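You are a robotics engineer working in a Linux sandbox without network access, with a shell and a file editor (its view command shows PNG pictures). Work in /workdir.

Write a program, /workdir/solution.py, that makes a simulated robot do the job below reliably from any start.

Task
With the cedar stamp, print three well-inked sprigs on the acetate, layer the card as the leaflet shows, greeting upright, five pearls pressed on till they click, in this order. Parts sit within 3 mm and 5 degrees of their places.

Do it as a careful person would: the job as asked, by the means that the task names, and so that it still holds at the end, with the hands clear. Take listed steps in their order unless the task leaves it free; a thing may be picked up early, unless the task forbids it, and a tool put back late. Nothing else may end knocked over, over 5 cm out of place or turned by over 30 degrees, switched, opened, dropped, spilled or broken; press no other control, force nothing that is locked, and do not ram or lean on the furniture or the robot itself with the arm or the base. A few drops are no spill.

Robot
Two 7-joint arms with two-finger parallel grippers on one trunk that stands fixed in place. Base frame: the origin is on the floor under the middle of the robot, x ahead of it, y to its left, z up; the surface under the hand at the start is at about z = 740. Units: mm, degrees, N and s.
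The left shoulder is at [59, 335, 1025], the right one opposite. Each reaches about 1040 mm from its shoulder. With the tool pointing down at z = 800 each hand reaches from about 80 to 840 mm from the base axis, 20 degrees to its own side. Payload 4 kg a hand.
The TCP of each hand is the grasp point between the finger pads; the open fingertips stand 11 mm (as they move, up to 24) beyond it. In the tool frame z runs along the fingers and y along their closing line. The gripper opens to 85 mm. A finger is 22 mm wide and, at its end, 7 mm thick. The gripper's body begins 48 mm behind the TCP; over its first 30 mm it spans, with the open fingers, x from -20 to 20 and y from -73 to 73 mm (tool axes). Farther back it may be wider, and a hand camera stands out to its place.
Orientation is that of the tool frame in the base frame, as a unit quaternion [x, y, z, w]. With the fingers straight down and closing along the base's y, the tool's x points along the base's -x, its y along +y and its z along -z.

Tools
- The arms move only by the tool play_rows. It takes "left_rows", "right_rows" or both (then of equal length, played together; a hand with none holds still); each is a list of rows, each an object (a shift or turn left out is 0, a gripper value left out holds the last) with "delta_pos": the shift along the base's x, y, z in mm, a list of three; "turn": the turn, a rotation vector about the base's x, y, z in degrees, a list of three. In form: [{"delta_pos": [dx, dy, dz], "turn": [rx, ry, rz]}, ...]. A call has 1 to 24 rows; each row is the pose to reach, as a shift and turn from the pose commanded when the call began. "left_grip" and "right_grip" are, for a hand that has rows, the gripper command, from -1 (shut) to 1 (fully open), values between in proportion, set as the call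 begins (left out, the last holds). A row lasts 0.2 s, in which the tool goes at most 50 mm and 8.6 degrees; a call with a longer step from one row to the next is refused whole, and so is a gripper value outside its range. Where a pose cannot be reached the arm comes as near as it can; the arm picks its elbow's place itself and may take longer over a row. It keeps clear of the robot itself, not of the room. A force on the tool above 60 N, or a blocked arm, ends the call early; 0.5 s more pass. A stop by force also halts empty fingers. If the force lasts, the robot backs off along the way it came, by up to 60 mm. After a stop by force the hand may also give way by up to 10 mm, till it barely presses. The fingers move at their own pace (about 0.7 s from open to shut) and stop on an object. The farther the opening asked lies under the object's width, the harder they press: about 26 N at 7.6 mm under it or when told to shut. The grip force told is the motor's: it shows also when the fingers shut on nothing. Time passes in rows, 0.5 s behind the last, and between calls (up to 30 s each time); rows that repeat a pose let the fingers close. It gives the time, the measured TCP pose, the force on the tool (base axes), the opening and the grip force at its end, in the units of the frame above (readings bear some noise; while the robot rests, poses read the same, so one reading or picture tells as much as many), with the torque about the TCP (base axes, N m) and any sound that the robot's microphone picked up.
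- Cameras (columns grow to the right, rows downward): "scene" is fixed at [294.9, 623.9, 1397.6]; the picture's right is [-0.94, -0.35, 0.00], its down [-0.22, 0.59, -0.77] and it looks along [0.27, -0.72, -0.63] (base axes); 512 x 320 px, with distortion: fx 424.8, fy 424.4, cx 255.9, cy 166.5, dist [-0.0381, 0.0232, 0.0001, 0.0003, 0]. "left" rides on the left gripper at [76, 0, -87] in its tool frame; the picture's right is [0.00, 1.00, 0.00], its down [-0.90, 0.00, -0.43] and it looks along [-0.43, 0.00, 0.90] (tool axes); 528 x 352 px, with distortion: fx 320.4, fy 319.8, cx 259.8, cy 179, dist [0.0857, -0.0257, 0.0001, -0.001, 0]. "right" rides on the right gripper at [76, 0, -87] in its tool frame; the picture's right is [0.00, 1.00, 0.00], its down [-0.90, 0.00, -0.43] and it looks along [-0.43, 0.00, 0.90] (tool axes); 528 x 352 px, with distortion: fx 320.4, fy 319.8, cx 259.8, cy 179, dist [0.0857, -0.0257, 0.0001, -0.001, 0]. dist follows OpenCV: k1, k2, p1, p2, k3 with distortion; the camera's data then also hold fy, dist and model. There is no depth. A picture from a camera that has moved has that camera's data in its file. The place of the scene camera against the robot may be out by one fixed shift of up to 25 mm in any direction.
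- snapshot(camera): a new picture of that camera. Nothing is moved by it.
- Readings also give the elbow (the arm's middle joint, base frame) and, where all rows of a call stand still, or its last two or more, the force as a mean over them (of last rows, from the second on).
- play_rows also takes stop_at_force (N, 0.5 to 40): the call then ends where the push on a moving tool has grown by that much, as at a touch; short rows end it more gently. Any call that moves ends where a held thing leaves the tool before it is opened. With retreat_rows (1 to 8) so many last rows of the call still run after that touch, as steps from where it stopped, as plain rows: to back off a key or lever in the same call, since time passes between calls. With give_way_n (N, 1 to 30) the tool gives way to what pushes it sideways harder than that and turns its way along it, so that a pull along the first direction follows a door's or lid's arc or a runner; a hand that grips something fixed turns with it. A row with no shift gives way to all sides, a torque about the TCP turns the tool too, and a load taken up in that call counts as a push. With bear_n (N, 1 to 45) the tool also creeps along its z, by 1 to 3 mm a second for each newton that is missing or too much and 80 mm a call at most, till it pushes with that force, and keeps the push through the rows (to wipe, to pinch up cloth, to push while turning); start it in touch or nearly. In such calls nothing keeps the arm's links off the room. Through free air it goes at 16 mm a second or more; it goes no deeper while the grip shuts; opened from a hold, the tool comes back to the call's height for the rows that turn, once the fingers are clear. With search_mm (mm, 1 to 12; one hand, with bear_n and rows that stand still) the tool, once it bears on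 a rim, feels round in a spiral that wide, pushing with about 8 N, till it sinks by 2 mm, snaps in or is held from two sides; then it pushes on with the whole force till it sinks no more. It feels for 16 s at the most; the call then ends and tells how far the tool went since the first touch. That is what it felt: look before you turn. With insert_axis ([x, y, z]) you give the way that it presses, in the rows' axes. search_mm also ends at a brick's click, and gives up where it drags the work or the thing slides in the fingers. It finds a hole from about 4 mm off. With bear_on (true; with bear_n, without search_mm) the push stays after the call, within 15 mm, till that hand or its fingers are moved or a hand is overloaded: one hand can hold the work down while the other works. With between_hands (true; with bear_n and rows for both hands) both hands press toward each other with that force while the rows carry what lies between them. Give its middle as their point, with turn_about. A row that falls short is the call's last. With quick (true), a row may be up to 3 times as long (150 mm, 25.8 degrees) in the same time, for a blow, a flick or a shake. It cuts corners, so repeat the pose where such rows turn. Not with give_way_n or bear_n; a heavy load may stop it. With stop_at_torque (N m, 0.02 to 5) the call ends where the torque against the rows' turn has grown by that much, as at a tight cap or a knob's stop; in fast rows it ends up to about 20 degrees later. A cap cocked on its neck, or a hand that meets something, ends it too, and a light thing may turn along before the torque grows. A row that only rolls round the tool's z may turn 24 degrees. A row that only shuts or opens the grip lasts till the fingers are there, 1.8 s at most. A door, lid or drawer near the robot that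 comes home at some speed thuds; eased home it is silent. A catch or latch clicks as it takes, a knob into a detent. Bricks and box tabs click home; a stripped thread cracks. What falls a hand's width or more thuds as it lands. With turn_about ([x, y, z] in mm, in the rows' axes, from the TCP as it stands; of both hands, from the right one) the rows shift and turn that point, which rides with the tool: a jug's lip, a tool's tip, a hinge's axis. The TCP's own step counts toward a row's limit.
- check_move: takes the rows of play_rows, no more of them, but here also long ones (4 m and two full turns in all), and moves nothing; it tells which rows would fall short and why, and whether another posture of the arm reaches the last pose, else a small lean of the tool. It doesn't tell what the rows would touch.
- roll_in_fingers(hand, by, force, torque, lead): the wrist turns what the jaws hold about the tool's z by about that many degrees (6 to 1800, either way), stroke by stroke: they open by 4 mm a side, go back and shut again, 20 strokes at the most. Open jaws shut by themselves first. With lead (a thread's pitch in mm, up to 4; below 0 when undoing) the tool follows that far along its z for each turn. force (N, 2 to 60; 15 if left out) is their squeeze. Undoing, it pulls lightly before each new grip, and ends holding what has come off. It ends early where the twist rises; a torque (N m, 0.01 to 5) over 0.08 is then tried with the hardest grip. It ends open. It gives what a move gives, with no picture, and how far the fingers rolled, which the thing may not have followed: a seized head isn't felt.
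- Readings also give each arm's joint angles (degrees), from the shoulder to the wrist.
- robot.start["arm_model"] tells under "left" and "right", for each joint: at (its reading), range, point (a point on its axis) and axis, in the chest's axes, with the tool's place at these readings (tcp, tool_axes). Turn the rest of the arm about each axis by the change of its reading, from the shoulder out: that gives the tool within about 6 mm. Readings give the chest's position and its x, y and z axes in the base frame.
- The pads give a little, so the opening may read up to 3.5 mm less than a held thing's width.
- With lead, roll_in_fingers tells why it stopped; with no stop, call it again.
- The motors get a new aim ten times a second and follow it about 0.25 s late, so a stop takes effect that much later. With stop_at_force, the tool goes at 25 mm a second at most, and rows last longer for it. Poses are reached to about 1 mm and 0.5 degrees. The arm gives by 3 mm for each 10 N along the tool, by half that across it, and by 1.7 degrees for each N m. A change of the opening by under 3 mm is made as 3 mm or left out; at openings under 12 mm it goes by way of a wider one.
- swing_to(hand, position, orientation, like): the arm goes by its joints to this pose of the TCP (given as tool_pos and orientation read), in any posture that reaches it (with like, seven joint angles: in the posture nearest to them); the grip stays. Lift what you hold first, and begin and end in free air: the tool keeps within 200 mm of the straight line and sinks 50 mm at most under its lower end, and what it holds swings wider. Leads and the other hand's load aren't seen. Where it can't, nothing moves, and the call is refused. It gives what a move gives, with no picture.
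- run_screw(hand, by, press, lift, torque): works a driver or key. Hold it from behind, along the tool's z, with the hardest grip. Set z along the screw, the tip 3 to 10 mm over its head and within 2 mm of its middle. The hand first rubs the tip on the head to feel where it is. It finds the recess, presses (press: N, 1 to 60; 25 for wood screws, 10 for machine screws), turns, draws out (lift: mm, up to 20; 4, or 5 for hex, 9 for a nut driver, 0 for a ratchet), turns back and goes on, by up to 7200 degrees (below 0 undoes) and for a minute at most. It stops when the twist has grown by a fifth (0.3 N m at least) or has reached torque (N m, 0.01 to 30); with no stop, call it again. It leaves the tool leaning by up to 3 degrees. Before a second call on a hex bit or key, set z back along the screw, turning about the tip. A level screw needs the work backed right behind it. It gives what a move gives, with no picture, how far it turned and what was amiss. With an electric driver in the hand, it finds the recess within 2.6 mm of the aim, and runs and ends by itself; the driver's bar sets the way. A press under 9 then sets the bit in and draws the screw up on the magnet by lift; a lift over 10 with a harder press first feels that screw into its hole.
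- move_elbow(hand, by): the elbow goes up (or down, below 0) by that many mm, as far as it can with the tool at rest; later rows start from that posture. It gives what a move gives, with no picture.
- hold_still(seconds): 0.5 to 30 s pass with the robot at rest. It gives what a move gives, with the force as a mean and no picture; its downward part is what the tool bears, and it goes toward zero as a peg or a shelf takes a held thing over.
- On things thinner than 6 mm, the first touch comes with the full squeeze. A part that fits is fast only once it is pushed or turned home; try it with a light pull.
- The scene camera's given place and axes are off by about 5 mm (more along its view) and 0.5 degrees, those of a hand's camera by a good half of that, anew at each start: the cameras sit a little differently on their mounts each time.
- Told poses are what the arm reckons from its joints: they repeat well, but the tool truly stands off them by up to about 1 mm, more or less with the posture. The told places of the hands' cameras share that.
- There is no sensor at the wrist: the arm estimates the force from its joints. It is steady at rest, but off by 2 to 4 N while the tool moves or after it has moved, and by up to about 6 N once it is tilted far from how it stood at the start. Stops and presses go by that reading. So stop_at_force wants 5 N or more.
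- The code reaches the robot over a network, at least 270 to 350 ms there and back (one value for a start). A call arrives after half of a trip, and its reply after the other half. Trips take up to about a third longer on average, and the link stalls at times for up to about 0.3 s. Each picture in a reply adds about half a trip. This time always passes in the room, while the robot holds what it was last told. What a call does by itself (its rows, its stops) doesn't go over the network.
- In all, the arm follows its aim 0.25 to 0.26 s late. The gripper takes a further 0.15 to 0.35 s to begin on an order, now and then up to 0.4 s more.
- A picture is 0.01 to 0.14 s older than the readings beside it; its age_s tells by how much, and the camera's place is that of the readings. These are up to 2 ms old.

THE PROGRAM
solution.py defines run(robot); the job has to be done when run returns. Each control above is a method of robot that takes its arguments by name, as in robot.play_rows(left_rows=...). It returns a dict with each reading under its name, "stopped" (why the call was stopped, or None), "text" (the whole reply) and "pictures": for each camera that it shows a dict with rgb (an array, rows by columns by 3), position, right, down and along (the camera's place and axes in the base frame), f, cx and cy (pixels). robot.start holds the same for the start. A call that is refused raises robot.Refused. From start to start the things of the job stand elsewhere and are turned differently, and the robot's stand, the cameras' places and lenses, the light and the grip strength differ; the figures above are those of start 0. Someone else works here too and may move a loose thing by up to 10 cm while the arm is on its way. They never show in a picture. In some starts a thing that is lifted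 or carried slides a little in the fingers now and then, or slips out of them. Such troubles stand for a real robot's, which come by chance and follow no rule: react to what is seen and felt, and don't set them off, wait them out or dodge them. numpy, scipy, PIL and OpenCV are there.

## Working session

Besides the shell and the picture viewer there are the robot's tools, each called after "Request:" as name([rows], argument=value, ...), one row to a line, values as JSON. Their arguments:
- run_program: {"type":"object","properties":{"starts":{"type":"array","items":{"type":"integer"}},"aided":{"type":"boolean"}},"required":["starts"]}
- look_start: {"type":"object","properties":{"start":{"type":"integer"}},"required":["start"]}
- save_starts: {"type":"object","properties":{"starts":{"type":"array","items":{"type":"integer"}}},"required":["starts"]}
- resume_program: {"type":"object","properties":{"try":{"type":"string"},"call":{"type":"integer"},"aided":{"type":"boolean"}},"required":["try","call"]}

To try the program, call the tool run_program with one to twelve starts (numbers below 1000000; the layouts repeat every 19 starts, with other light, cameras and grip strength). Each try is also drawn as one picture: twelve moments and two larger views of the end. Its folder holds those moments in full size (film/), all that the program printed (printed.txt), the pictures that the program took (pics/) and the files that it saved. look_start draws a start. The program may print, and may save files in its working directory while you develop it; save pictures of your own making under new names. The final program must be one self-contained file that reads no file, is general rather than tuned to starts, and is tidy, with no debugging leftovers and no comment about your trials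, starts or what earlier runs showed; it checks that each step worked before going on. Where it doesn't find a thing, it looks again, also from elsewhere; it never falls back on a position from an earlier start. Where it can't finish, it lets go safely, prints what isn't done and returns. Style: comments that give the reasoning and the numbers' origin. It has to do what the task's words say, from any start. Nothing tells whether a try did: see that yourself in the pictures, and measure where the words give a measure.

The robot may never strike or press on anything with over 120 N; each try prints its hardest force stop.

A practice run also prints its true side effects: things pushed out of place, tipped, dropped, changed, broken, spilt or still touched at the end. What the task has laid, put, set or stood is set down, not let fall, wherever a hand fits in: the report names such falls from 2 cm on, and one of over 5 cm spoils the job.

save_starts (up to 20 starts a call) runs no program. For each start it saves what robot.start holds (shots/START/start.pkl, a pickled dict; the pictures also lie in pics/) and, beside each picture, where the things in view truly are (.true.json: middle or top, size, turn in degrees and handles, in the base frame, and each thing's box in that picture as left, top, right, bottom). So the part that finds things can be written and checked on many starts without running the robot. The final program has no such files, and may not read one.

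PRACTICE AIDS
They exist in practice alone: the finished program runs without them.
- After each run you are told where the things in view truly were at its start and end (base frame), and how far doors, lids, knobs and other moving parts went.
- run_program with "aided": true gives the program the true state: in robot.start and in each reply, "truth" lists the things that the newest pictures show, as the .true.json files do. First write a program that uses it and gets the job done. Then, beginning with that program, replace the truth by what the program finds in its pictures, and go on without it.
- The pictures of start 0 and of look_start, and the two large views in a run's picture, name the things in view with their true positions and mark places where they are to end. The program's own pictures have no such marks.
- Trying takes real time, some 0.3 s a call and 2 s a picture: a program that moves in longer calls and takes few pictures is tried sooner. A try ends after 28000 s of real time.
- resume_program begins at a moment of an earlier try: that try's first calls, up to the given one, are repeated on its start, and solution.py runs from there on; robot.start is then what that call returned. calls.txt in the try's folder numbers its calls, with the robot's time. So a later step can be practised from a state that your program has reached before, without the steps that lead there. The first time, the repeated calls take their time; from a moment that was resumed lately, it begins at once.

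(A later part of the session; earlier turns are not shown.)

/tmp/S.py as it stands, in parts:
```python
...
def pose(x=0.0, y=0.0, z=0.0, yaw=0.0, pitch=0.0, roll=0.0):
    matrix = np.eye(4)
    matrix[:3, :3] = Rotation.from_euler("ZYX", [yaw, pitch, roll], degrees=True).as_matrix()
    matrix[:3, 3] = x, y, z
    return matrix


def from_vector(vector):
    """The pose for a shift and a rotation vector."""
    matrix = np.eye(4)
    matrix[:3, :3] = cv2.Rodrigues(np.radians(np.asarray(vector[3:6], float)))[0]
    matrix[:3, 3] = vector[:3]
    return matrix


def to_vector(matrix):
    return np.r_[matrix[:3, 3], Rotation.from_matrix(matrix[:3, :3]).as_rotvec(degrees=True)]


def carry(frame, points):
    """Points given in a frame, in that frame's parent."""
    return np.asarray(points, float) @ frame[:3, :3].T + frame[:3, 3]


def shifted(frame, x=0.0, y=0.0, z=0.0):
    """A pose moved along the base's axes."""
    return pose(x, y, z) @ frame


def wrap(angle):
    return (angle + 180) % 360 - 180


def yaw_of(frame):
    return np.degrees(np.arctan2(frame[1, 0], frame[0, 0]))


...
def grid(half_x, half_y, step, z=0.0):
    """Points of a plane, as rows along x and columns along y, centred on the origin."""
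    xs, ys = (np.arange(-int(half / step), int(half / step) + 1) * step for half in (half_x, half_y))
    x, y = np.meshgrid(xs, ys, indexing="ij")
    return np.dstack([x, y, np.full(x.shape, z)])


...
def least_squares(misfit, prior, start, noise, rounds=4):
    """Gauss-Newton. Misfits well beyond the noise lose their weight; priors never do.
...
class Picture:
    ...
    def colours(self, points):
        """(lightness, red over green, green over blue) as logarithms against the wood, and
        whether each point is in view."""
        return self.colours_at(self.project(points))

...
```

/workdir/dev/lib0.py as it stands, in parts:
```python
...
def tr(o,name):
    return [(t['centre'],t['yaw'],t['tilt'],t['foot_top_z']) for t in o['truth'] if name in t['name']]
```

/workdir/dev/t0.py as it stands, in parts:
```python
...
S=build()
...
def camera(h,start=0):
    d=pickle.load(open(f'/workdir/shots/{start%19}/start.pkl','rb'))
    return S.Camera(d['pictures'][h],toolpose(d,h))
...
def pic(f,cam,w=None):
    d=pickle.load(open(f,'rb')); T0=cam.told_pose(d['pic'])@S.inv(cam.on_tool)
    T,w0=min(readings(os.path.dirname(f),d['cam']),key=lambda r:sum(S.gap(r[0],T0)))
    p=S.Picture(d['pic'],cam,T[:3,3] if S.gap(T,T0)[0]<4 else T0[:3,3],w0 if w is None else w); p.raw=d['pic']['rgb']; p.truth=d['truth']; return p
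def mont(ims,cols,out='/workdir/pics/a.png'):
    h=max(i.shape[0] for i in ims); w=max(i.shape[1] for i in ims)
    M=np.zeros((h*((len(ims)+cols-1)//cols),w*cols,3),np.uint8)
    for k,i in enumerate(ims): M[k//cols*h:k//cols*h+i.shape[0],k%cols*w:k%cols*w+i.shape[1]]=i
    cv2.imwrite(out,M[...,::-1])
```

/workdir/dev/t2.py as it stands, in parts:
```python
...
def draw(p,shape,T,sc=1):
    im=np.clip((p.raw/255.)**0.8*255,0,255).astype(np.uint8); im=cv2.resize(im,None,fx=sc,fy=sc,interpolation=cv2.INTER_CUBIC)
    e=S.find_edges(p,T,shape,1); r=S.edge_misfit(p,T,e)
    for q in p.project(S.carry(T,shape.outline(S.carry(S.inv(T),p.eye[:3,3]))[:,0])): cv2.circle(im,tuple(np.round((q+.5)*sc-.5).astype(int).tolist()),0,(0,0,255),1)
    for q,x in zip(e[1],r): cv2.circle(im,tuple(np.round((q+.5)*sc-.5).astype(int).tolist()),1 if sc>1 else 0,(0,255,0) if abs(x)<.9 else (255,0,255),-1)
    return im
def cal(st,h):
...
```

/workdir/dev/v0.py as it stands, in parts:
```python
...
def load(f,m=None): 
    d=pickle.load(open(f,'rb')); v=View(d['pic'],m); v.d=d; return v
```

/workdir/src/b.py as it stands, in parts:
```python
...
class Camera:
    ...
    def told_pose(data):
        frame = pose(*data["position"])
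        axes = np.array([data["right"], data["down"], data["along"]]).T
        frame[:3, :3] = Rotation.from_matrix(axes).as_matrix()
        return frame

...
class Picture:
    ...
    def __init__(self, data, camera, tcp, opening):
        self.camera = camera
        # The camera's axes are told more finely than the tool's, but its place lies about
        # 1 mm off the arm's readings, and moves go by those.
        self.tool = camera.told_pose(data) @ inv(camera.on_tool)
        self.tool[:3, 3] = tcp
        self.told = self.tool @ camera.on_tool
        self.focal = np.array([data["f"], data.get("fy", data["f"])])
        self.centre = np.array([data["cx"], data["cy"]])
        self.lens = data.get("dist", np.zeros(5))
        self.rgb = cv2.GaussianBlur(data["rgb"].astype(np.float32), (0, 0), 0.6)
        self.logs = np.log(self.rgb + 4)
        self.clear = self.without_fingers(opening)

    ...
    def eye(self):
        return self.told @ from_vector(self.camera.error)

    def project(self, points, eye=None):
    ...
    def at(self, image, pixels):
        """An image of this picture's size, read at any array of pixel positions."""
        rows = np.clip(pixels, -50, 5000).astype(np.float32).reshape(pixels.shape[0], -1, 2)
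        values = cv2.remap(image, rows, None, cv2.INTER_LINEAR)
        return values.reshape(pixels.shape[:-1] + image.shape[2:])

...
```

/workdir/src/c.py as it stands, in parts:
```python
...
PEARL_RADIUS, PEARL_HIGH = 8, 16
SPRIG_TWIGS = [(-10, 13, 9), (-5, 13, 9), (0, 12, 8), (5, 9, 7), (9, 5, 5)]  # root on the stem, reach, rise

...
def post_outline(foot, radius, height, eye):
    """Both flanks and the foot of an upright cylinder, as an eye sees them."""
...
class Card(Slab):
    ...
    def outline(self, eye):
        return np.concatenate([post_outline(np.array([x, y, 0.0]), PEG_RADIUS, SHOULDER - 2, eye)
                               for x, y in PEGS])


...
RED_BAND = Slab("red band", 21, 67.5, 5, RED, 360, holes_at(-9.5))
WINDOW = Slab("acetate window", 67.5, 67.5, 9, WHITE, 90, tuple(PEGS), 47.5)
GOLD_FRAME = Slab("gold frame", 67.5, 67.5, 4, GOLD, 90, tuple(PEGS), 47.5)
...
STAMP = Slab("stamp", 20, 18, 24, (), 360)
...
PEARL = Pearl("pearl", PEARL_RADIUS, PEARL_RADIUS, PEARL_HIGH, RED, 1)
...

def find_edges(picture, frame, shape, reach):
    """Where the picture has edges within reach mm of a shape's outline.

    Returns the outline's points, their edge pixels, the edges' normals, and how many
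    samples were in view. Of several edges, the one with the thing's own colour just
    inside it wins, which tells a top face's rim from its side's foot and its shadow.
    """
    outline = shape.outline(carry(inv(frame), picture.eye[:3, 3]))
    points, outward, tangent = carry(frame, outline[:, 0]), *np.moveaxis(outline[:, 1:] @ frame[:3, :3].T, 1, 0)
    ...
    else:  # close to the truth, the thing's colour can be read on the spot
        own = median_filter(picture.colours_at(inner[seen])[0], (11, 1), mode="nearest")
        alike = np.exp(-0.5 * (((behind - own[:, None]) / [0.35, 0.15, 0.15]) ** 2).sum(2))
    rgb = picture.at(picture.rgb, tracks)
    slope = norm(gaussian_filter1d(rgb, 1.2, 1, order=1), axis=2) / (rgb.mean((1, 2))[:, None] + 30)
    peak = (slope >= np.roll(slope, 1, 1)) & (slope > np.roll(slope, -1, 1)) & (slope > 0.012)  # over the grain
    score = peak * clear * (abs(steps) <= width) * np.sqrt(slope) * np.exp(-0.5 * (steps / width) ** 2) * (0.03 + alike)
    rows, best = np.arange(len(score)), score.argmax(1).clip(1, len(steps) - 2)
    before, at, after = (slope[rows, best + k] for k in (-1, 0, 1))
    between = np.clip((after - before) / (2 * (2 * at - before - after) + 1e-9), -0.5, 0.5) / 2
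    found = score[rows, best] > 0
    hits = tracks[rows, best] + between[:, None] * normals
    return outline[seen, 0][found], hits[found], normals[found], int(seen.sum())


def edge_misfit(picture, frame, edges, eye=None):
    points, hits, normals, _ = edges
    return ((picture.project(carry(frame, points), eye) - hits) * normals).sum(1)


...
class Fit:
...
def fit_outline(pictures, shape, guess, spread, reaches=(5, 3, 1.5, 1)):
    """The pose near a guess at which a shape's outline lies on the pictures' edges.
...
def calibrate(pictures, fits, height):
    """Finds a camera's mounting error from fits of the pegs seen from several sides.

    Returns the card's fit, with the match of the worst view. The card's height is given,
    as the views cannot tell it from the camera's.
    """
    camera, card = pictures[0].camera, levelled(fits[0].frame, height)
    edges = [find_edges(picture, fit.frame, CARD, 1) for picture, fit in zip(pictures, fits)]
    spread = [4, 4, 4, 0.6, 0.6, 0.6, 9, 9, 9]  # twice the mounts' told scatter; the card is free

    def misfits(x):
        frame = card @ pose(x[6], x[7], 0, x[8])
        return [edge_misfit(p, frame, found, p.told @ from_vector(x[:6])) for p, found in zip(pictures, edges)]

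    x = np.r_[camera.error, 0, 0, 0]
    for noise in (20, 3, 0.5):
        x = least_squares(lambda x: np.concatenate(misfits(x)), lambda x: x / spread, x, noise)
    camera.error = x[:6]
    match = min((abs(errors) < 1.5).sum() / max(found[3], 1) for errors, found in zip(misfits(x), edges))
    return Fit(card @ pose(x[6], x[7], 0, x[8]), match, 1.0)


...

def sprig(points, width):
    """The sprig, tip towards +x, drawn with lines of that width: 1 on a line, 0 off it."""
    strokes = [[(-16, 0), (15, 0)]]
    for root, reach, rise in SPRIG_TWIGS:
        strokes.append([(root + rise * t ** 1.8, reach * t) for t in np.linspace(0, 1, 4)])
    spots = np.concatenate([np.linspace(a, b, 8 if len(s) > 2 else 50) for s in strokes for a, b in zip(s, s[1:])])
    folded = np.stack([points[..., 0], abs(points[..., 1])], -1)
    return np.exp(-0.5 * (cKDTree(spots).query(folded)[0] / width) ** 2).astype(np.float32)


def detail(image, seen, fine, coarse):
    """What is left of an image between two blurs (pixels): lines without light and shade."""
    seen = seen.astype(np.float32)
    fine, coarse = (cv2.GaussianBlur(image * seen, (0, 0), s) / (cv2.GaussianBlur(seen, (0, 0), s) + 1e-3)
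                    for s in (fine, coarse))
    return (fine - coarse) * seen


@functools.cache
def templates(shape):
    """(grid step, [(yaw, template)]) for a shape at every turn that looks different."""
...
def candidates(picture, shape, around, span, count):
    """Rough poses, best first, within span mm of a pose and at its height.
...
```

```bash
cd /workdir && python - <<'E'
s=open('src/b.py').read()
s=s.replace('''        self.tool = camera.told_pose(data) @ inv(camera.on_tool)
        self.tool[:3, 3] = tcp
        self.told = self.tool @ camera.on_tool
''','''        self.told = camera.told_pose(data)
        self.tool = self.told @ inv(camera.on_tool)
        self.tool[:3, 3] = tcp
''').replace("return self.told @ from_vector(self.camera.error)","return self.tool @ self.camera.on_tool @ from_vector(self.camera.error)")
open('src/b.py','w').write(s)
s=open('src/c.py').read()
s=s.replace('''    x = np.r_[camera.error, 0, 0, 0]
''','''    camera.on_tool[:3, 3] = np.mean([(inv(p.tool) @ p.told)[:3, 3] for p in pictures], 0)
    x = np.r_[camera.error, 0, 0, 0]
''')
open('src/c.py','w').write(s)
E
cd dev && cat > t6.py <<'E'
from t2 import *
ims=[]
def ortho(p,T,hx,hy,res):
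    g=S.grid(hx,hy,res)[::-1,::-1]; return np.clip(p.at(p.raw,p.project(S.carry(T,g))),0,255)
def truth(p,n): return [t for t in p.truth if n in t['name']]
for st in (2,6,18):
  for h,shape,n in (('left',S.WINDOW,'acetate'),('right',S.GOLD_FRAME,'gold')):
    cam,ps,f=cal(st,h)
    for k in range(3):
        p=pic(f'/workdir/runs/010_start{st}/{h[0]}frame{k}.pkl',cam); t=truth(p,n)[0]
        T=S.pose(*t['centre'][:2],t['foot_top_z'][1]); c=S.candidates(p,shape,T,30,1)
        g=S.fit_outline([p],shape,c[0][1],np.array([9,9,6,2,2,4])); e=S.find_edges(p,g.frame,shape,1); r=S.edge_misfit(p,g.frame,e)
        P=e[0]; hole=(abs(abs(P[:,0])-56)<4.5)&(abs(abs(P[:,1])-56)<4.5); outer=abs(P[:,:2]).max(1)>67; sc=320/np.linalg.norm(S.carry(g.frame,P)-p.eye[:3,3],axis=1)
        print(st,h,t['centre'],round(c[0][0],2),S.to_vector(g.frame),round(g.match,2),round(g.seen,2),'bias mm hole/outer/inner',np.array([np.median((r/sc)[m]) for m in (hole,outer,~hole&~outer)]))
        if k==0: ims.append(draw(p,shape,g.frame))
mont(ims,3)
# stamp top
cam=camera('left'); cam.wood=np.log([170,140,105.]); out=[]
p=pic('/workdir/runs/004_start0/held.pkl',cam)
g=S.fit_outline([p],S.STAMP,S.pose(p.tool[0,3],p.tool[1,3],p.tool[2,3]-9.5,-90),np.array([5,5,3,.3,.3,3])); print(S.to_vector(S.inv(p.tool)@g.frame),g.match)
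im=ortho(p,g.frame,22,22,.06); 
for t in range(-20,21,5):
    k=int(366+t/.06); cv2.line(im,(k,0),(k,8),(255,0,255)); cv2.line(im,(0,k),(8,k),(255,0,255))
sp=S.sprig(S.grid(22,22,.06)[::-1,::-1],.15); im2=im.copy(); im2[sp>.5]=(0,0,255)
mont([im,im2],2,'/workdir/pics/b.png')
E
python t6.py
```

```text
2 left [540.0, 260.0, 750.0] 0.87 [539.88 260.25 754.12  -0.04  -0.03  -0.2 ] 0.9 1.0 bias mm hole/outer/inner [-0.27 -0.11 -0.51]
2 left [540.0, 260.0, 750.0] 0.86 [540.17 259.7  753.96  -0.1    0.05  -0.18] 0.91 1.0 bias mm hole/outer/inner [-0.33 -0.12 -0.51]
2 left [540.0, 260.0, 750.0] 0.84 [539.91 259.7  753.78  -0.04  -0.08  -0.2 ] 0.96 1.0 bias mm hole/outer/inner [-0.34 -0.14 -0.46]
2 right [540.0, -140.0, 757.0] 0.99 [ 539.21 -140.28  757.59   -0.09    0.01    0.07] 0.99 1.0 bias mm hole/outer/inner [ 0.04 -0.01 -0.14]
2 right [540.0, -140.0, 757.0] 0.99 [ 539.27 -139.5   758.1     0.36    0.01    0.  ] 0.95 1.0 bias mm hole/outer/inner [-0.02 -0.07 -0.26]
2 right [540.0, -140.0, 757.0] 0.99 [ 539.6  -139.48  757.64    0.05    0.12    0.11] 0.87 1.0 bias mm hole/outer/inner [-0.09 -0.06 -0.22]
6 left [540.0, 210.0, 750.0] 0.85 [540.22 209.4  753.74  -0.09  -0.09  -0.14] 1.0 1.0 bias mm hole/outer/inner [-0.06 -0.06 -0.35]
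6 left [540.0, 210.0, 750.0] 0.9 [540.18 209.51 753.69   0.03  -0.    -0.17] 1.0 1.0 bias mm hole/outer/inner [-0.07 -0.07 -0.38]
6 left [540.0, 210.0, 750.0] 0.8 [539.94 209.64 753.58   0.03   0.1   -0.17] 1.0 1.0 bias mm hole/outer/inner [-0.12 -0.06 -0.34]
6 right [540.0, -190.0, 757.0] 0.98 [ 540.69 -190.76  757.82   -0.16   -0.07   -0.17] 0.98 1.0 bias mm hole/outer/inner [ 0.03 -0.07 -0.28]
6 right [540.0, -190.0, 757.0] 0.91 [ 540.3  -190.41  757.64    0.38   -0.02   -0.24] 0.94 1.0 bias mm hole/outer/inner [-0.01 -0.07 -0.29]
6 right [540.0, -190.0, 757.0] 0.98 [ 540.25 -190.13  757.5     0.03   -0.05   -0.1 ] 0.93 1.0 bias mm hole/outer/inner [-0.03 -0.03 -0.12]
18 left [515.0, 210.0, 750.0] 0.57 [513.28 209.82 754.18   0.73  -0.23   0.15] 1.0 0.61 bias mm hole/outer/inner [-0.07 -0.09 -0.31]
18 left [515.0, 210.0, 750.0] 0.69 [513.72 209.7  754.13   0.29  -0.12   0.25] 1.0 0.84 bias mm hole/outer/inner [-0.1  -0.09 -0.33]
18 left [515.0, 210.0, 750.0] 0.71 [514.   209.48 754.04   0.03   0.02   0.34] 1.0 0.94 bias mm hole/outer/inner [-0.17 -0.1  -0.35]
18 right [540.0, -140.0, 757.0] 0.99 [ 539.78 -140.81  758.22    0.04   -0.17    0.01] 0.98 1.0 bias mm hole/outer/inner [ 0.04 -0.02 -0.16]
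18 right [540.0, -140.0, 757.0] 0.99 [ 539.85 -140.48  758.15    0.34   -0.15   -0.08] 0.93 1.0 bias mm hole/outer/inner [-0.03 -0.05 -0.26]
18 right [540.0, -140.0, 757.0] 0.99 [ 540.31 -140.22  758.17   -0.13    0.09    0.04] 0.89 1.0 bias mm hole/outer/inner [-0.09 -0.08 -0.25]
[ -5.15  -0.11  17.87 180.    -0.13  -0.36] 0.9
```

View /workdir/pics/b.png

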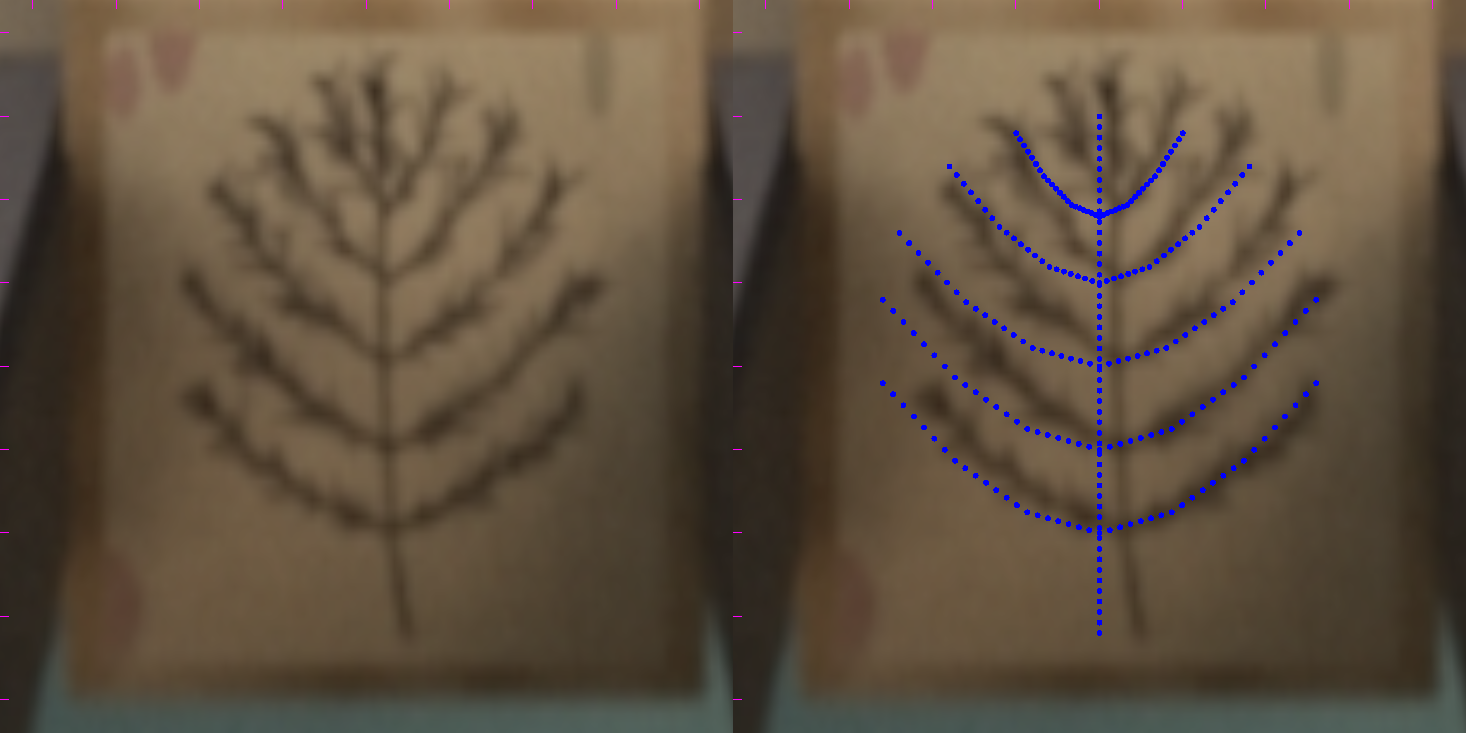

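```bash
cd /workdir && sed -i 's/tuple(PEGS), 47.5)/tuple(PEGS), 47.25)/' src/c.py && cd dev && cat > t7.py <<'E'
from t2 import *
def ortho(p,T,hx,hy,res):
    g=S.grid(hx,hy,res)[::-1,::-1]; return np.clip(p.at(p.raw,p.project(S.carry(T,g))),0,255)
def truth(p,n): return [t for t in p.truth if n in t['name']]
ims=[]
for st in (2,6,18):
  for h in ('left','right'):
    cam,ps,f=cal(st,h)
    Ts=[S.fit_outline([p],S.CARD,f.frame,np.array([1,1,1,.05,.05,1]),(1,1)).frame for p in ps]
    sc=[]; zs=np.arange(-1.5,1.6,.1)
    for dz in zs:
        m=0
        for p,T in zip(ps,Ts):
            c,seen=p.colours(S.carry(T,S.grid(50,50,.4,dz))); m=m+S.detail(c[...,0],seen,.7,5)
        sc.append(m.std())
    print(st,h,'paper z',round(zs[np.argmax(sc)],2),np.array([T[2,3] for T in Ts]))
    if h=='left':
      for k in (0,1,2):
        p=pic(f'/workdir/runs/010_start{st}/lframe{k}.pkl',cam); t=truth(p,'stamp')[0]
        T=S.pose(*t['centre'][:2],769.5,-90); g=S.fit_outline([p],S.STAMP,T,np.array([3,3,1,.3,.3,3]),(1.5,1,1))
        if g.seen>.7: print('   stamp',S.to_vector(g.frame),g.match,g.seen); ims.append(ortho(p,g.frame,24,24,.1))
for im in ims:
    for t in range(-20,21,5):
        k=int(240+t/.1); cv2.line(im,(k,0),(k,12),(255,0,255)); cv2.line(im,(0,k),(12,k),(255,0,255))
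mont(ims,3)
E
python t7.py
```

```text
2 left paper z -0.5 [751.17 750.94 751.04 750.85]
   stamp [670.72 314.98 768.91  -0.15  -0.14 -90.1 ] 0.6181818181818182 0.7236842105263158
2 right paper z -0.5 [751.9  749.93 751.5  750.9 ]
6 left paper z -0.3 [750.69 750.91 751.07 751.42]
   stamp [670.53 264.06 769.47  -0.16   0.06 -89.49] 0.8703703703703703 0.7105263157894737
6 right paper z -0.2 [751.14 751.09 751.03 750.93]
18 left paper z -0.3 [751.13 751.21 751.09 750.56]
18 right paper z -0.2 [750.97 751.1  750.82 751.15]
```

View /workdir/pics/a.png

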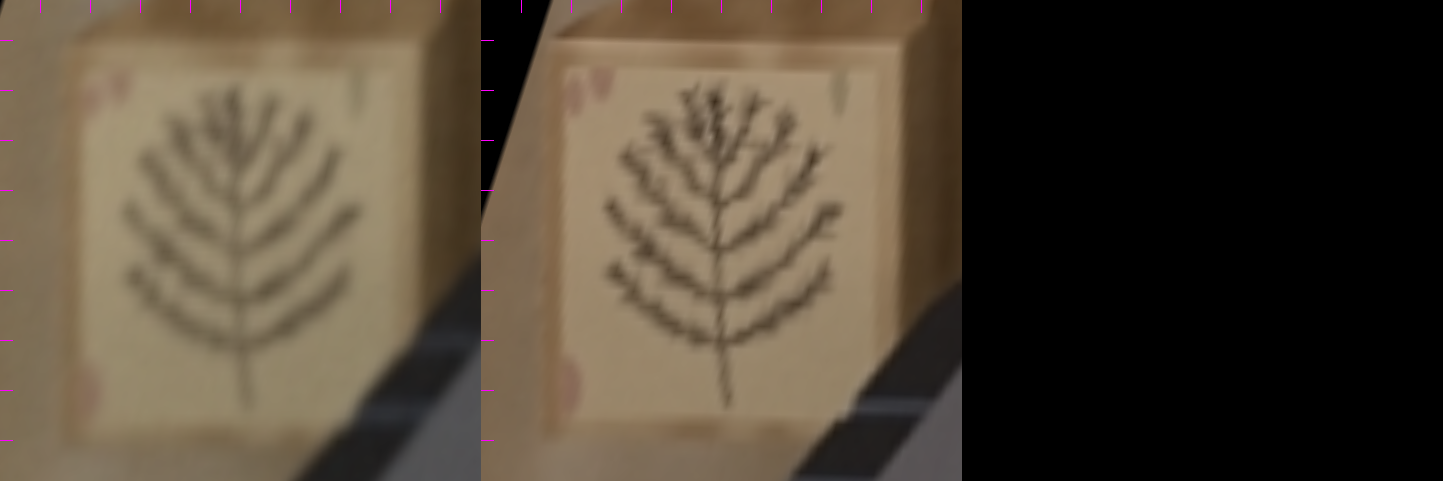

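```bash
cd /workdir && python - <<'E'
s=open('src/c.py').read()
s=s.replace("SPRIG_TWIGS = [(-10, 13, 9), (-5, 13, 9), (0, 12, 8), (5, 9, 7), (9, 5, 5)]  # root on the stem, reach, rise",
"# The sprig's pairs of twigs: root on the stem, reach to the side, rise towards the tip.\nSPRIG_TWIGS = [(-10.4, 10.8, 7.2), (-5.8, 11.7, 9.2), (-0.9, 9.6, 9.8), (3.7, 6.5, 8.7), (7.4, 3.0, 7.2)]")
s=s.replace("        return np.concatenate([post_outline(np.array([x, y, 0.0])","        # Blur lifts a dark peg's foot: by parallax the paper lies 0.3 mm under it.\n        return np.concatenate([post_outline(np.array([x, y, 0.3])")
a=s.index("def sprig("); b=s.index("def detail(")
s=s[:a]+'''def sprig(points, width):
    """The sprig, tip towards +x, drawn with lines of that width: 1 on a line, 0 off it."""
    t = np.linspace(0, 1, 60)[:, None]
    lines = [np.hstack([31.5 * t - 16.2, 0 * t])]
    lines += [np.hstack([root + rise * t ** 1.5, reach * t]) for root, reach, rise in SPRIG_TWIGS]
    folded = np.stack([points[..., 0], abs(points[..., 1])], -1)
    return np.exp(-0.5 * (cKDTree(np.vstack(lines)).query(folded)[0] / width) ** 2).astype(np.float32)


'''+s[b:]
s=s.replace("@functools.cache\ndef templates",'''class Pattern:
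    """A drawing on a thing's top. Small patches of it are found in a picture one by one,
    so that it may be partly hidden."""

    STEP = 0.35  # about a pixel of a close picture

    def __init__(self, points, image, patch):
        self.points, self.image, self.half = points, image, int(patch / 2 / self.STEP)
        inner = np.zeros(image.shape, np.uint8)
        inner[self.half:-self.half, self.half:-self.half] = 1
        corners = cv2.goodFeaturesToTrack(image, 150, 0.03, self.half * 0.7, mask=inner, blockSize=self.half)
        self.spots = [] if corners is None else corners[:, 0, ::-1].astype(int)

    @classmethod
    def learn(cls, pictures, frames, half_x, half_y, patch):
        points = grid(half_x, half_y, cls.STEP)
        views = [cls.lines(picture, carry(frame, points)) for picture, frame in zip(pictures, frames)]
        return cls(points, np.mean([lines for lines, _ in views], 0), patch)

    @staticmethod
    def lines(picture, points):
        colours, seen = picture.colours(points)
        return detail(colours[..., 0], seen, 0.7, 6), seen

    def find_patches(self, picture, frame, reach):
        """The drawing's points, the pixels where they were found, and how many were in view."""
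        slack = int(reach / self.STEP) + 1
        half_x, half_y = self.points[-1, -1, :2] + (slack + 0.5) * self.STEP
        view, seen = self.lines(picture, carry(frame, grid(half_x, half_y, self.STEP)))
        points, moves, count = [], [], 0
        for i, j in self.spots:
            top, left, size = i - self.half, j - self.half, 2 * self.half + 1
            area = np.s_[top:top + size + 2 * slack, left:left + size + 2 * slack]
            if seen[area].mean() < 0.9:
                continue
            count += 1
            scores = cv2.matchTemplate(view[area], self.image[top:top + size, left:left + size], cv2.TM_CCOEFF_NORMED)
            a, b = np.unravel_index(scores.argmax(), scores.shape)
            if scores[a, b] > 0.55 and 0 < a < 2 * slack and 0 < b < 2 * slack:
                points.append(self.points[i, j])
                moves.append((a - slack + crest(*scores[a - 1:a + 2, b]), b - slack + crest(*scores[a, b - 1:b + 2]), 0))
        points, moves = np.reshape(points, (-1, 3)), np.reshape(moves, (-1, 3))
        return points, picture.project(carry(frame, points + moves * self.STEP)), count

    def fit(self, picture, guess, spread, reaches=(3, 1.2)):
        x = np.zeros(6)
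        for reach in reaches:
            points, hits, count = self.find_patches(picture, guess @ from_vector(x), reach)
            if len(points) < 5:
                return Fit(guess, 0.0, 0.0)

            def misfit(x):
                return (picture.project(carry(guess @ from_vector(x), points)) - hits).ravel()

            for noise in (reach, 0.3):
                x = least_squares(misfit, lambda x: x / spread, x, noise)
        good = (norm(misfit(x).reshape(-1, 2), axis=1) < 1).sum()
        return Fit(guess @ from_vector(x), good / count, good / len(self.spots))


@functools.cache
def drawn_sprig():
    points = grid(18, 15, Pattern.STEP)
    return Pattern(points, detail(-sprig(points, 0.6), np.ones(points.shape[:2]), 0.7, 6), 11)


@functools.cache
def templates''')
s=s.replace('''    before, at, after = (slope[rows, best + k] for k in (-1, 0, 1))
    between = np.clip((after - before) / (2 * (2 * at - before - after) + 1e-9), -0.5, 0.5) / 2
''','''    between = crest(*(slope[rows, best + k] for k in (-1, 0, 1))) / 2
''')
s=s.replace('''def find_edges(''','''def crest(before, at, after):
    """Where a parabola through three samples peaks, from the middle one."""
    return np.clip((after - before) / (2 * (2 * at - before - after) + 1e-9), -0.5, 0.5)


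def find_edges(''')
s+='''

def marks_shown(picture, shape, frame):
    """Whether a band bears its own decoration, the right way round."""
    def patch(x, y, half_x, half_y):
        colours, seen = picture.colours(carry(frame @ pose(x, y), grid(half_x, half_y, 0.5)))
        return colours[seen] if seen.mean() > 0.5 else np.full((1, 3), np.nan)

    return all((patch(x, y, half_x, half_y).mean(0) - np.median(patch(0, y, 9, half_y + 7)[:, :], 0))[channel] / least >= 1
               for x, y, half_x, half_y, channel, least in shape.marks)


def refine(picture, shape, guess):
    """The fit of a resting thing near a guess, or None if the picture does not bear it out."""
    if shape is STAMP:
        fit = drawn_sprig().fit(picture, guess, np.array([4, 4, 0.5, 0.2, 0.2, 6]), (2.2, 1.2))
        return fit if fit.seen > 0.5 else None
    if shape is PEARL:  # too small to show its height, and round
        fit = fit_outline([picture], shape, guess, np.array([5, 5, 0.3, 0.1, 0.1, 0.1]), (4, 2.5, 1.5, 1))
    else:
        fit = fit_outline([picture], shape, guess, np.array([8, 8, 6, 3, 3, 5]))
    return fit if fit.match > 0.72 and fit.seen > 0.6 and marks_shown(picture, shape, fit.frame) else None


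def recognise(picture, shape, around, span):
    """The best fit of a shape within span mm of a pose, or None. Of the turns that look
    alike, it is the one nearest to that pose's."""
    for _, guess in candidates(picture, shape, around, span, 6):
        turns = (0, 180) if shape.period == 360 and shape.holes else (0,)
        fits = [fit for turn in turns if (fit := refine(picture, shape, guess @ pose(yaw=turn)))]
        if fits:
            fit = max(fits, key=lambda fit: fit.match)
            fit.frame = fit.frame @ pose(yaw=shape.period * round(wrap(yaw_of(around) - yaw_of(fit.frame)) / shape.period))
            return fit
    return None
'''
s=s.replace('''    return all((patch(x, y, half_x, half_y).mean(0) - np.median(patch(0, y, 9, half_y + 7)[:, :], 0))[channel] / least >= 1
               for x, y, half_x, half_y, channel, least in shape.marks)
''','''    for x, y, half_x, half_y, channel, least in shape.marks:
        plain = np.median(np.vstack([patch(side, y, 0.5, half_y + 4) for side in (-9, 9)]), 0)
        if not (patch(x, y, half_x, half_y).mean(0) - plain)[channel] / least >= 1:
            return False
    return True
''')
open('src/c.py','w').write(s)
E
cd dev && cat > t8.py <<'E'
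from t2 import *
NAMES={'card back':S.CARD,'green spacer':S.GREEN_BAND,'red ribbon':S.RED_BAND,'acetate':S.WINDOW,'gold':S.GOLD_FRAME,'holly':S.HOLLY,'greeting':S.GREETING,'stamp':S.STAMP,'ink pad':S.PAD}
ZS={S.CARD:751,S.STAMP:769.5,S.PAD:755}
ims=[]
for st in (2,6,18):
  for h in ('left','right'):
    cam,ps,f=cal(st,h)
    for n in ('ov0','ov1'):
        p=pic(f'/workdir/runs/010_start{st}/{h[0]}{n}.pkl',cam); out=[]; t0=time.time()
        for k,sh in NAMES.items():
            t=[t for t in p.truth if k in t['name']]
            g=S.recognise(p,sh,S.pose(620,p.tool[1,3],ZS.get(sh,757)),300)
            if t:
                t=t[0]; T=S.pose(*t['centre'][:2],ZS.get(sh,t['foot_top_z'][0]+sh.thick),t['yaw']+90-90*(sh is S.STAMP))
                vis=p.colours(S.carry(T,S.grid(sh.half_x,sh.half_y,3)))[1].mean()
            else: vis=0
            if g and t: out.append(f"{k[:5]} {(g.frame[:3,3]-T[:3,3]).round(1).tolist()} {S.wrap(S.yaw_of(g.frame)-S.yaw_of(T)):.1f} m{g.match:.2f}")
            elif g: out.append('FALSE '+k)
            elif vis>.7: out.append(f'MISS {k} {vis:.2f}')
        print(st,h,n,round(time.time()-t0,1),' | '.join(out))
E
python t8.py
```

```text
2 left ov0 3.4 aceta [0.6, -0.5, -0.9] -0.2 m0.99 | MISS stamp 1.00 | ink p [1.0, -0.1, -11.8] -0.9 m0.97
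2 left ov1 2.7 card  [-0.1, 0.4, 1.1] -0.2 m0.99 | aceta [0.8, 0.5, -0.4] -0.2 m0.99 | holly [0.2, -0.2, 6.5] 0.4 m0.96 | greet [0.2, 0.7, -0.6] 0.2 m0.96 | stamp [0.7, 0.1, -0.1] 0.8 m0.75
2 right ov0 3.2 green [0.1, -0.3, -3.2] 0.2 m1.00 | red r [-0.6, -0.4, -3.7] -0.0 m1.00 | gold [-1.3, -0.2, -2.5] -0.1 m1.00
2 right ov1 3.0 MISS card back 0.79 | green [-0.7, 0.3, -0.1] 0.0 m0.97 | red r [-0.4, 0.0, -0.1] 0.0 m0.99 | gold [-0.4, 0.1, -0.6] 0.0 m0.97
6 left ov0 3.2 aceta [0.6, -0.8, -0.8] -0.1 m1.00 | stamp [0.7, -0.8, -0.1] 0.3 m1.00 | ink p [1.3, -2.2, -9.7] -0.7 m0.99
6 left ov1 2.9 card  [0.0, -0.3, -0.1] -0.1 m0.96 | aceta [0.3, -0.1, -1.2] -0.1 m1.00 | holly [0.2, -1.0, -1.8] -0.2 m1.00 | stamp [0.3, -0.4, -0.1] 0.7 m1.00 | ink p [3.4, -4.5, -4.9] -0.7 m0.99
6 right ov0 3.0 green [0.6, -0.7, -0.8] -0.2 m0.98 | red r [0.5, -0.6, -1.8] -0.3 m1.00 | gold [0.1, -0.5, -2.1] -0.2 m1.00
6 right ov1 2.7 card  [0.8, -0.3, -0.2] -0.2 m0.99 | green [-0.3, -1.0, 2.0] 0.1 m0.98 | red r [0.4, -0.6, -0.1] -0.2 m1.00 | gold [-0.1, -0.4, -1.7] -0.2 m1.00 | holly [0.9, -0.7, -0.8] -0.1 m1.00
18 left ov0 3.1 aceta [-0.9, -1.1, -0.9] 0.1 m1.00 | stamp [-1.0, -0.8, -0.1] 0.5 m1.00 | ink p [-0.8, -2.8, -9.4] -0.5 m0.97
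18 left ov1 2.9 card  [-0.8, -0.8, 0.3] 0.1 m0.99 | aceta [-1.0, -1.0, -0.5] 0.2 m1.00 | holly [-0.7, -0.8, -0.6] 0.1 m1.00 | greet [-0.4, -1.3, -0.9] 0.4 m0.99 | stamp [-1.3, -0.6, -0.1] 1.2 m1.00
18 right ov0 3.3 green [1.0, -1.1, -2.9] 0.3 m1.00 | red r [0.3, -1.0, -3.2] -0.1 m1.00 | gold [-0.5, -0.5, -2.0] -0.2 m1.00
18 right ov1 2.7 card  [0.5, -0.3, -0.2] 0.0 m1.00 | green [0.2, -0.4, 0.5] -0.0 m0.97 | red r [0.5, -0.5, -0.2] -0.0 m1.00 | gold [0.5, -0.4, -0.9] -0.1 m0.97
```

```bash
cd /workdir/dev && cat > t9.py <<'E'
from t2 import *
ims=[]
for st in (6,18,2):
    cam,ps,f=cal(st,'left')
    for n in ('ov0','shut','frame0','frame1','frame2','card2'):
        p=pic(f'/workdir/runs/010_start{st}/l{n}.pkl',cam); out=[]
        tr=np.array([t['centre'] for t in p.truth if 'pearl' in t['name']]+[[0,0,0]])
        for sc,T in S.candidates(p,S.PEARL,S.pose(620,p.tool[1,3],756),200,10):
            T=S.shifted(T,z=6); g=S.refine(p,S.PEARL,T)
            d=T[:2,3]-tr[:,:2]; k=np.linalg.norm(d,axis=1).argmin()
            if g:
                out.append(f"{sc:.2f} {(g.frame[:2,3]-tr[k,:2]).round(1).tolist()} m{g.match:.2f}")
                if n!='ov0' and st!=2:
                    im=draw(p,S.PEARL,g.frame,5); c=(p.project(g.frame[:3,3]-[0,0,8])*5).astype(int); c=np.maximum(c-130,0); ims.append(im[c[1]:c[1]+260,c[0]:c[0]+260])
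            else: out.append(f'x{sc:.2f}'+('MISS' if np.linalg.norm(d[k])<8 else ''))
        print(st,n,' | '.join(out))
mont(ims[:18],6)
E
python t9.py
```

```text
6 ov0 1.00 [0.6, -1.0] m0.92 | 0.99 [0.5, -1.1] m0.96 | 0.99 [0.8, -1.1] m1.00 | 0.99 [0.7, -1.2] m0.96 | 0.97 [0.5, -0.9] m0.83
6 shut 0.94 [0.2, -0.5] m0.81 | x0.86 | x0.72
6 frame0 0.91 [0.4, -0.8] m0.88
6 frame1 
6 frame2 x0.94MISS | x0.72MISS
6 card2 0.89 [0.7, -0.3] m1.00
18 ov0 1.00 [-1.0, -0.8] m0.96 | 0.99 [-1.0, -1.0] m1.00 | 0.99 [-0.9, -1.0] m1.00 | 0.99 [-0.9, -0.9] m1.00 | 0.98 [-0.8, -0.8] m0.92
18 shut 0.96 [-0.9, 0.2] m0.88 | 0.84 [-0.5, 0.3] m0.91 | x0.78 | x0.38MISS
18 frame0 0.97 [-0.6, 0.3] m0.83 | x0.50MISS
18 frame1 
18 frame2 0.96 [-0.2, -0.4] m1.00 | x0.69MISS
18 card2 0.92 [-0.7, 0.4] m1.00 | x0.63
2 ov0 0.99 [0.7, -0.8] m0.96 | 0.99 [0.7, -1.1] m0.98 | 0.99 [0.5, -1.0] m0.96 | 0.98 [0.4, -0.8] m0.83 | 0.98 [0.2, -1.0] m0.96
2 shut 0.96 [-0.2, -0.4] m0.85 | x0.82MISS | x0.78 | x0.38MISS
2 frame0 0.98 [-0.1, 0.0] m0.83 | x0.46MISS
2 frame1 
2 frame2 0.96 [0.1, -0.8] m0.94 | x0.66MISS
2 card2 0.92 [0.5, -0.2] m0.85 | x0.39
```

View /workdir/pics/a.png

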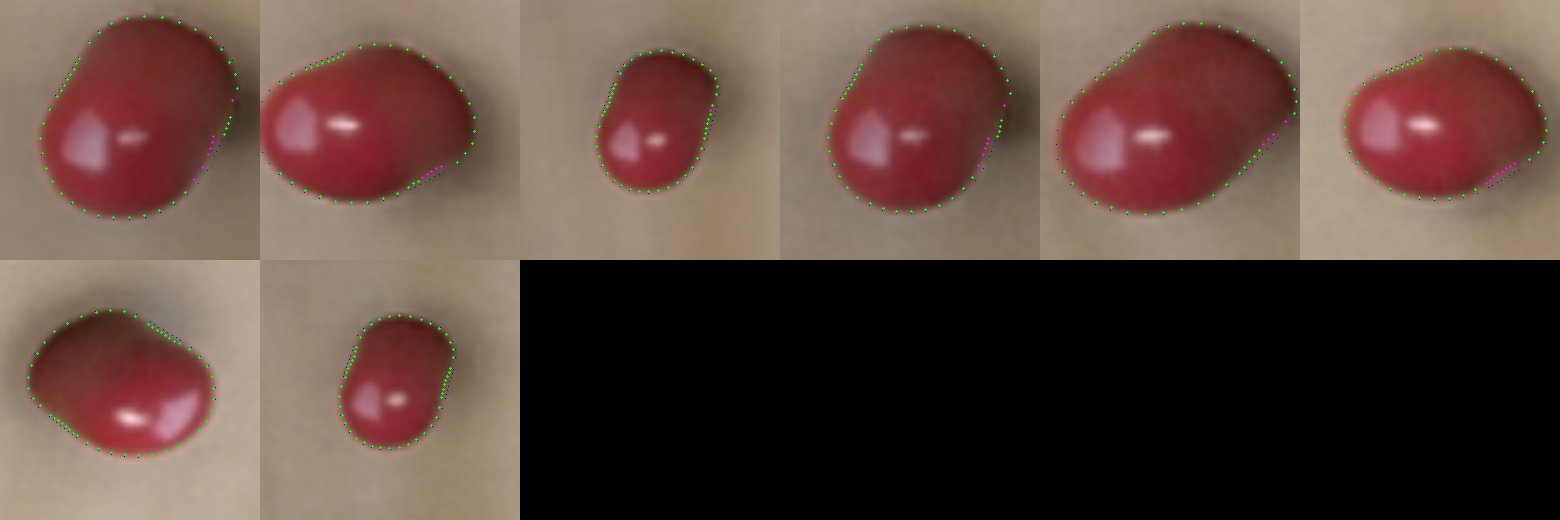

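```bash
cd /workdir && python - <<'E'
import pickle,numpy as np
d=pickle.load(open('shots/0/start.pkl','rb'))
for h in ('left','right'):
    m=d['arm_model'][h]; print(h,m if h=='left' else m)
print([k for k in d])
E
grep -n "a_\|bear\|snap\|heard" runs/009_start0/printed.txt | head; sed -n '/^def run/,$p' runs/009_start0/solution.py; sed -n '/^def run/,$p' runs/007_start0/solution.py
```

```text
left {'at': [-13.5, 19.13, -33.68, 81.39, 10.63, 82.47, 159.93], 'range': [[-175.0, 175.0], [-126.0, 126.0], [-175.0, 175.0], [2.0, 145.0], [-175.0, 175.0], [-117.0, 117.0], [-175.0, 175.0]], 'point': [[60.0, 330.0, -128.4], [58.7, 335.2, 0.0], [124.3, 357.5, 198.8], [189.3, 367.7, 398.7], [381.5, 290.8, 373.1], [480.1, 254.6, 359.5], [480.6, 254.5, 192.1]], 'axis': [[0.0, 0.0, -1.0], [-0.2334, 0.9724, 0.0], [0.3187, 0.0765, 0.9448], [0.3152, 0.9315, -0.1817], [0.9316, -0.3402, -0.1282], [0.3432, 0.9393, 0.0012], [0.0031, 0.0002, -1.0]], 'slides': [False, False, False, False, False, False, False], 'tcp': [481.0, 254.5, 50.0], 'tool_axes': [[-1.0, 0.0, -0.0031], [0.0, 1.0, 0.0002], [0.0031, 0.0002, -1.0]]}
right {'at': [-11.75, 29.87, -47.84, 78.96, 21.96, 80.69, 144.24], 'range': [[-175.0, 175.0], [-126.0, 126.0], [-175.0, 175.0], [2.0, 145.0], [-175.0, 175.0], [-117.0, 117.0], [-175.0, 175.0]], 'point': [[60.0, -330.0, -128.4], [58.9, -335.3, 0.0], [160.2, -362.8, 182.4], [259.6, -379.2, 367.2], [423.4, -254.0, 335.8], [508.1, -192.8, 318.6], [508.0, -192.6, 151.2]], 'axis': [[0.0, 0.0, 1.0], [0.2037, 0.979, 0.0], [-0.4875, 0.1014, -0.8672], [-0.4926, 0.7881, 0.3691], [-0.8009, -0.5765, 0.162], [-0.5842, 0.8116, 0.0002], [0.0003, 0.0, 1.0]], 'slides': [False, False, False, False, False, False, False], 'tcp': [507.9, -192.6, 9.1], 'tool_axes': [[-1.0, 0.0002, 0.0003], [0.0002,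 1.0, 0.0], [-0.0003, 0.0, -1.0]]}
['stopped', 'text', 'clock', 'left_tool_pos', 'left_orientation', 'left_contact_force', 'left_ft_torque', 'left_grip_width', 'left_finger_force', 'left_joint angles', 'left_elbow', 'right_tool_pos', 'right_orientation', 'right_contact_force', 'right_ft_torque', 'right_grip_width', 'right_finger_force', 'right_joint angles', 'right_elbow', 'chest position', 'chest axes', 'pictures', 'arm_model']
16:l bear 6 -> [564.3 -34.6 800.8] [ 0.    0.11 -0.34] F [0.8 1.8 4.4] w 16.0 25.8 t 183.8 
18:l bear 10 -> [564.3 -34.5 799.7] [ 0.   -0.   -0.23] F [-2.3  3.   9.2] w 16.0 25.8 t 186.3 ['heard: snap']
19:bottom at 773.3000000000001 ['stopped', 'text', 'clock', 'chest position', 'chest axes', 'heard', 'truth', 'pictures']
20:l bear 14 -> [564.3 -34.9 799.5] [ 0.    0.11 -0.34] F [-2.9  2.8 13.5] w 16.0 26.0 t 188.8 
22:l bear 18 -> [564.5 -35.2 799.2] [ 0.    0.23 -0.34] F [-4.4  4.  18. ] w 16.0 25.5 t 191.2 
45:l bear 6 -> [ 566.4 -146.8  807.6] [ 0.    0.23 -0.11] F [1.  0.2 5.8] w 16.0 26.2 t 222.1 
47:l bear 10 -> [ 566.4 -147.1  807.5] [ 0.    0.23 -0.34] F [0.5 0.5 9.4] w 16.0 25.7 t 224.5 
49:l bear 14 -> [ 567.4 -148.   807.3] [ 0.12  0.46 -0.46] F [ 0.2  0.6 13.5] w 16.0 25.7 t 226.9 
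51:l bear 18 -> [ 568.6 -148.6  806.3] [ 0.12  0.69 -0.69] F [ 1.2 -0.2 17.5] w 16.0 26.4 t 229.4 
def run(robot):
    L=Arm(robot,'left'); R=Arm(robot,'right'); by=-90
    L.go([600,100,900],[0])
    pearl(robot,L,'a',[675,by+130],[564,by+56],[0,0,0])
    pearl(robot,L,'b',[675,by+188],[566,by-56],[0,0,0])
    L.go([450,420,950],[90])
def run(robot):
    L=Arm(robot,'left'); R=Arm(robot,'right')
    R.go([450,-420,1000],[-20])
    L.go([670,165,830],[90],grip=60)
    L.go([670,165,779],hold=1); L.grip(0); L.go([670,165,815])
    P=[(27,23),(27,-23),(0,23),(0,-23),(-27,23),(-27,-23)]
    for k,(ink,fp,n) in enumerate([([(15,8)]*3,17,24),([(15,8)]*6,17,24),([(15,24)]*6,17,24),([],17,24),([(15,8)]*3,10,24),([(8,8)]*3,17,24)]):
        dx,dy=P[k]
        for j,(fi,ni) in enumerate(ink): press(L,567+[0,5,-5][j%3],290+[0,15,-15][j%3],789,fi,ni)
        press(L,540+dx,110+dy,781,fp,n)
    L.go([670,165,815]); L.go([670,165,784]); L.rel([0,0,-12],12,stop_at_force=5); L.grip(60); L.rel([0,0,40],2)
    L.go([450,420,1000],[20])
    R.go([540,0,900],[-90]);R.go([540,110,820],[-90]); snap(robot,'right','endr')
    R.go([540,85,780],[-90,-8]); snap(robot,'right','endd')
    R.go([520,110,800],[-10]); snap(robot,'right','ende')
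    R.go([540,110,810],[-180]); snap(robot,'right','endf')
```

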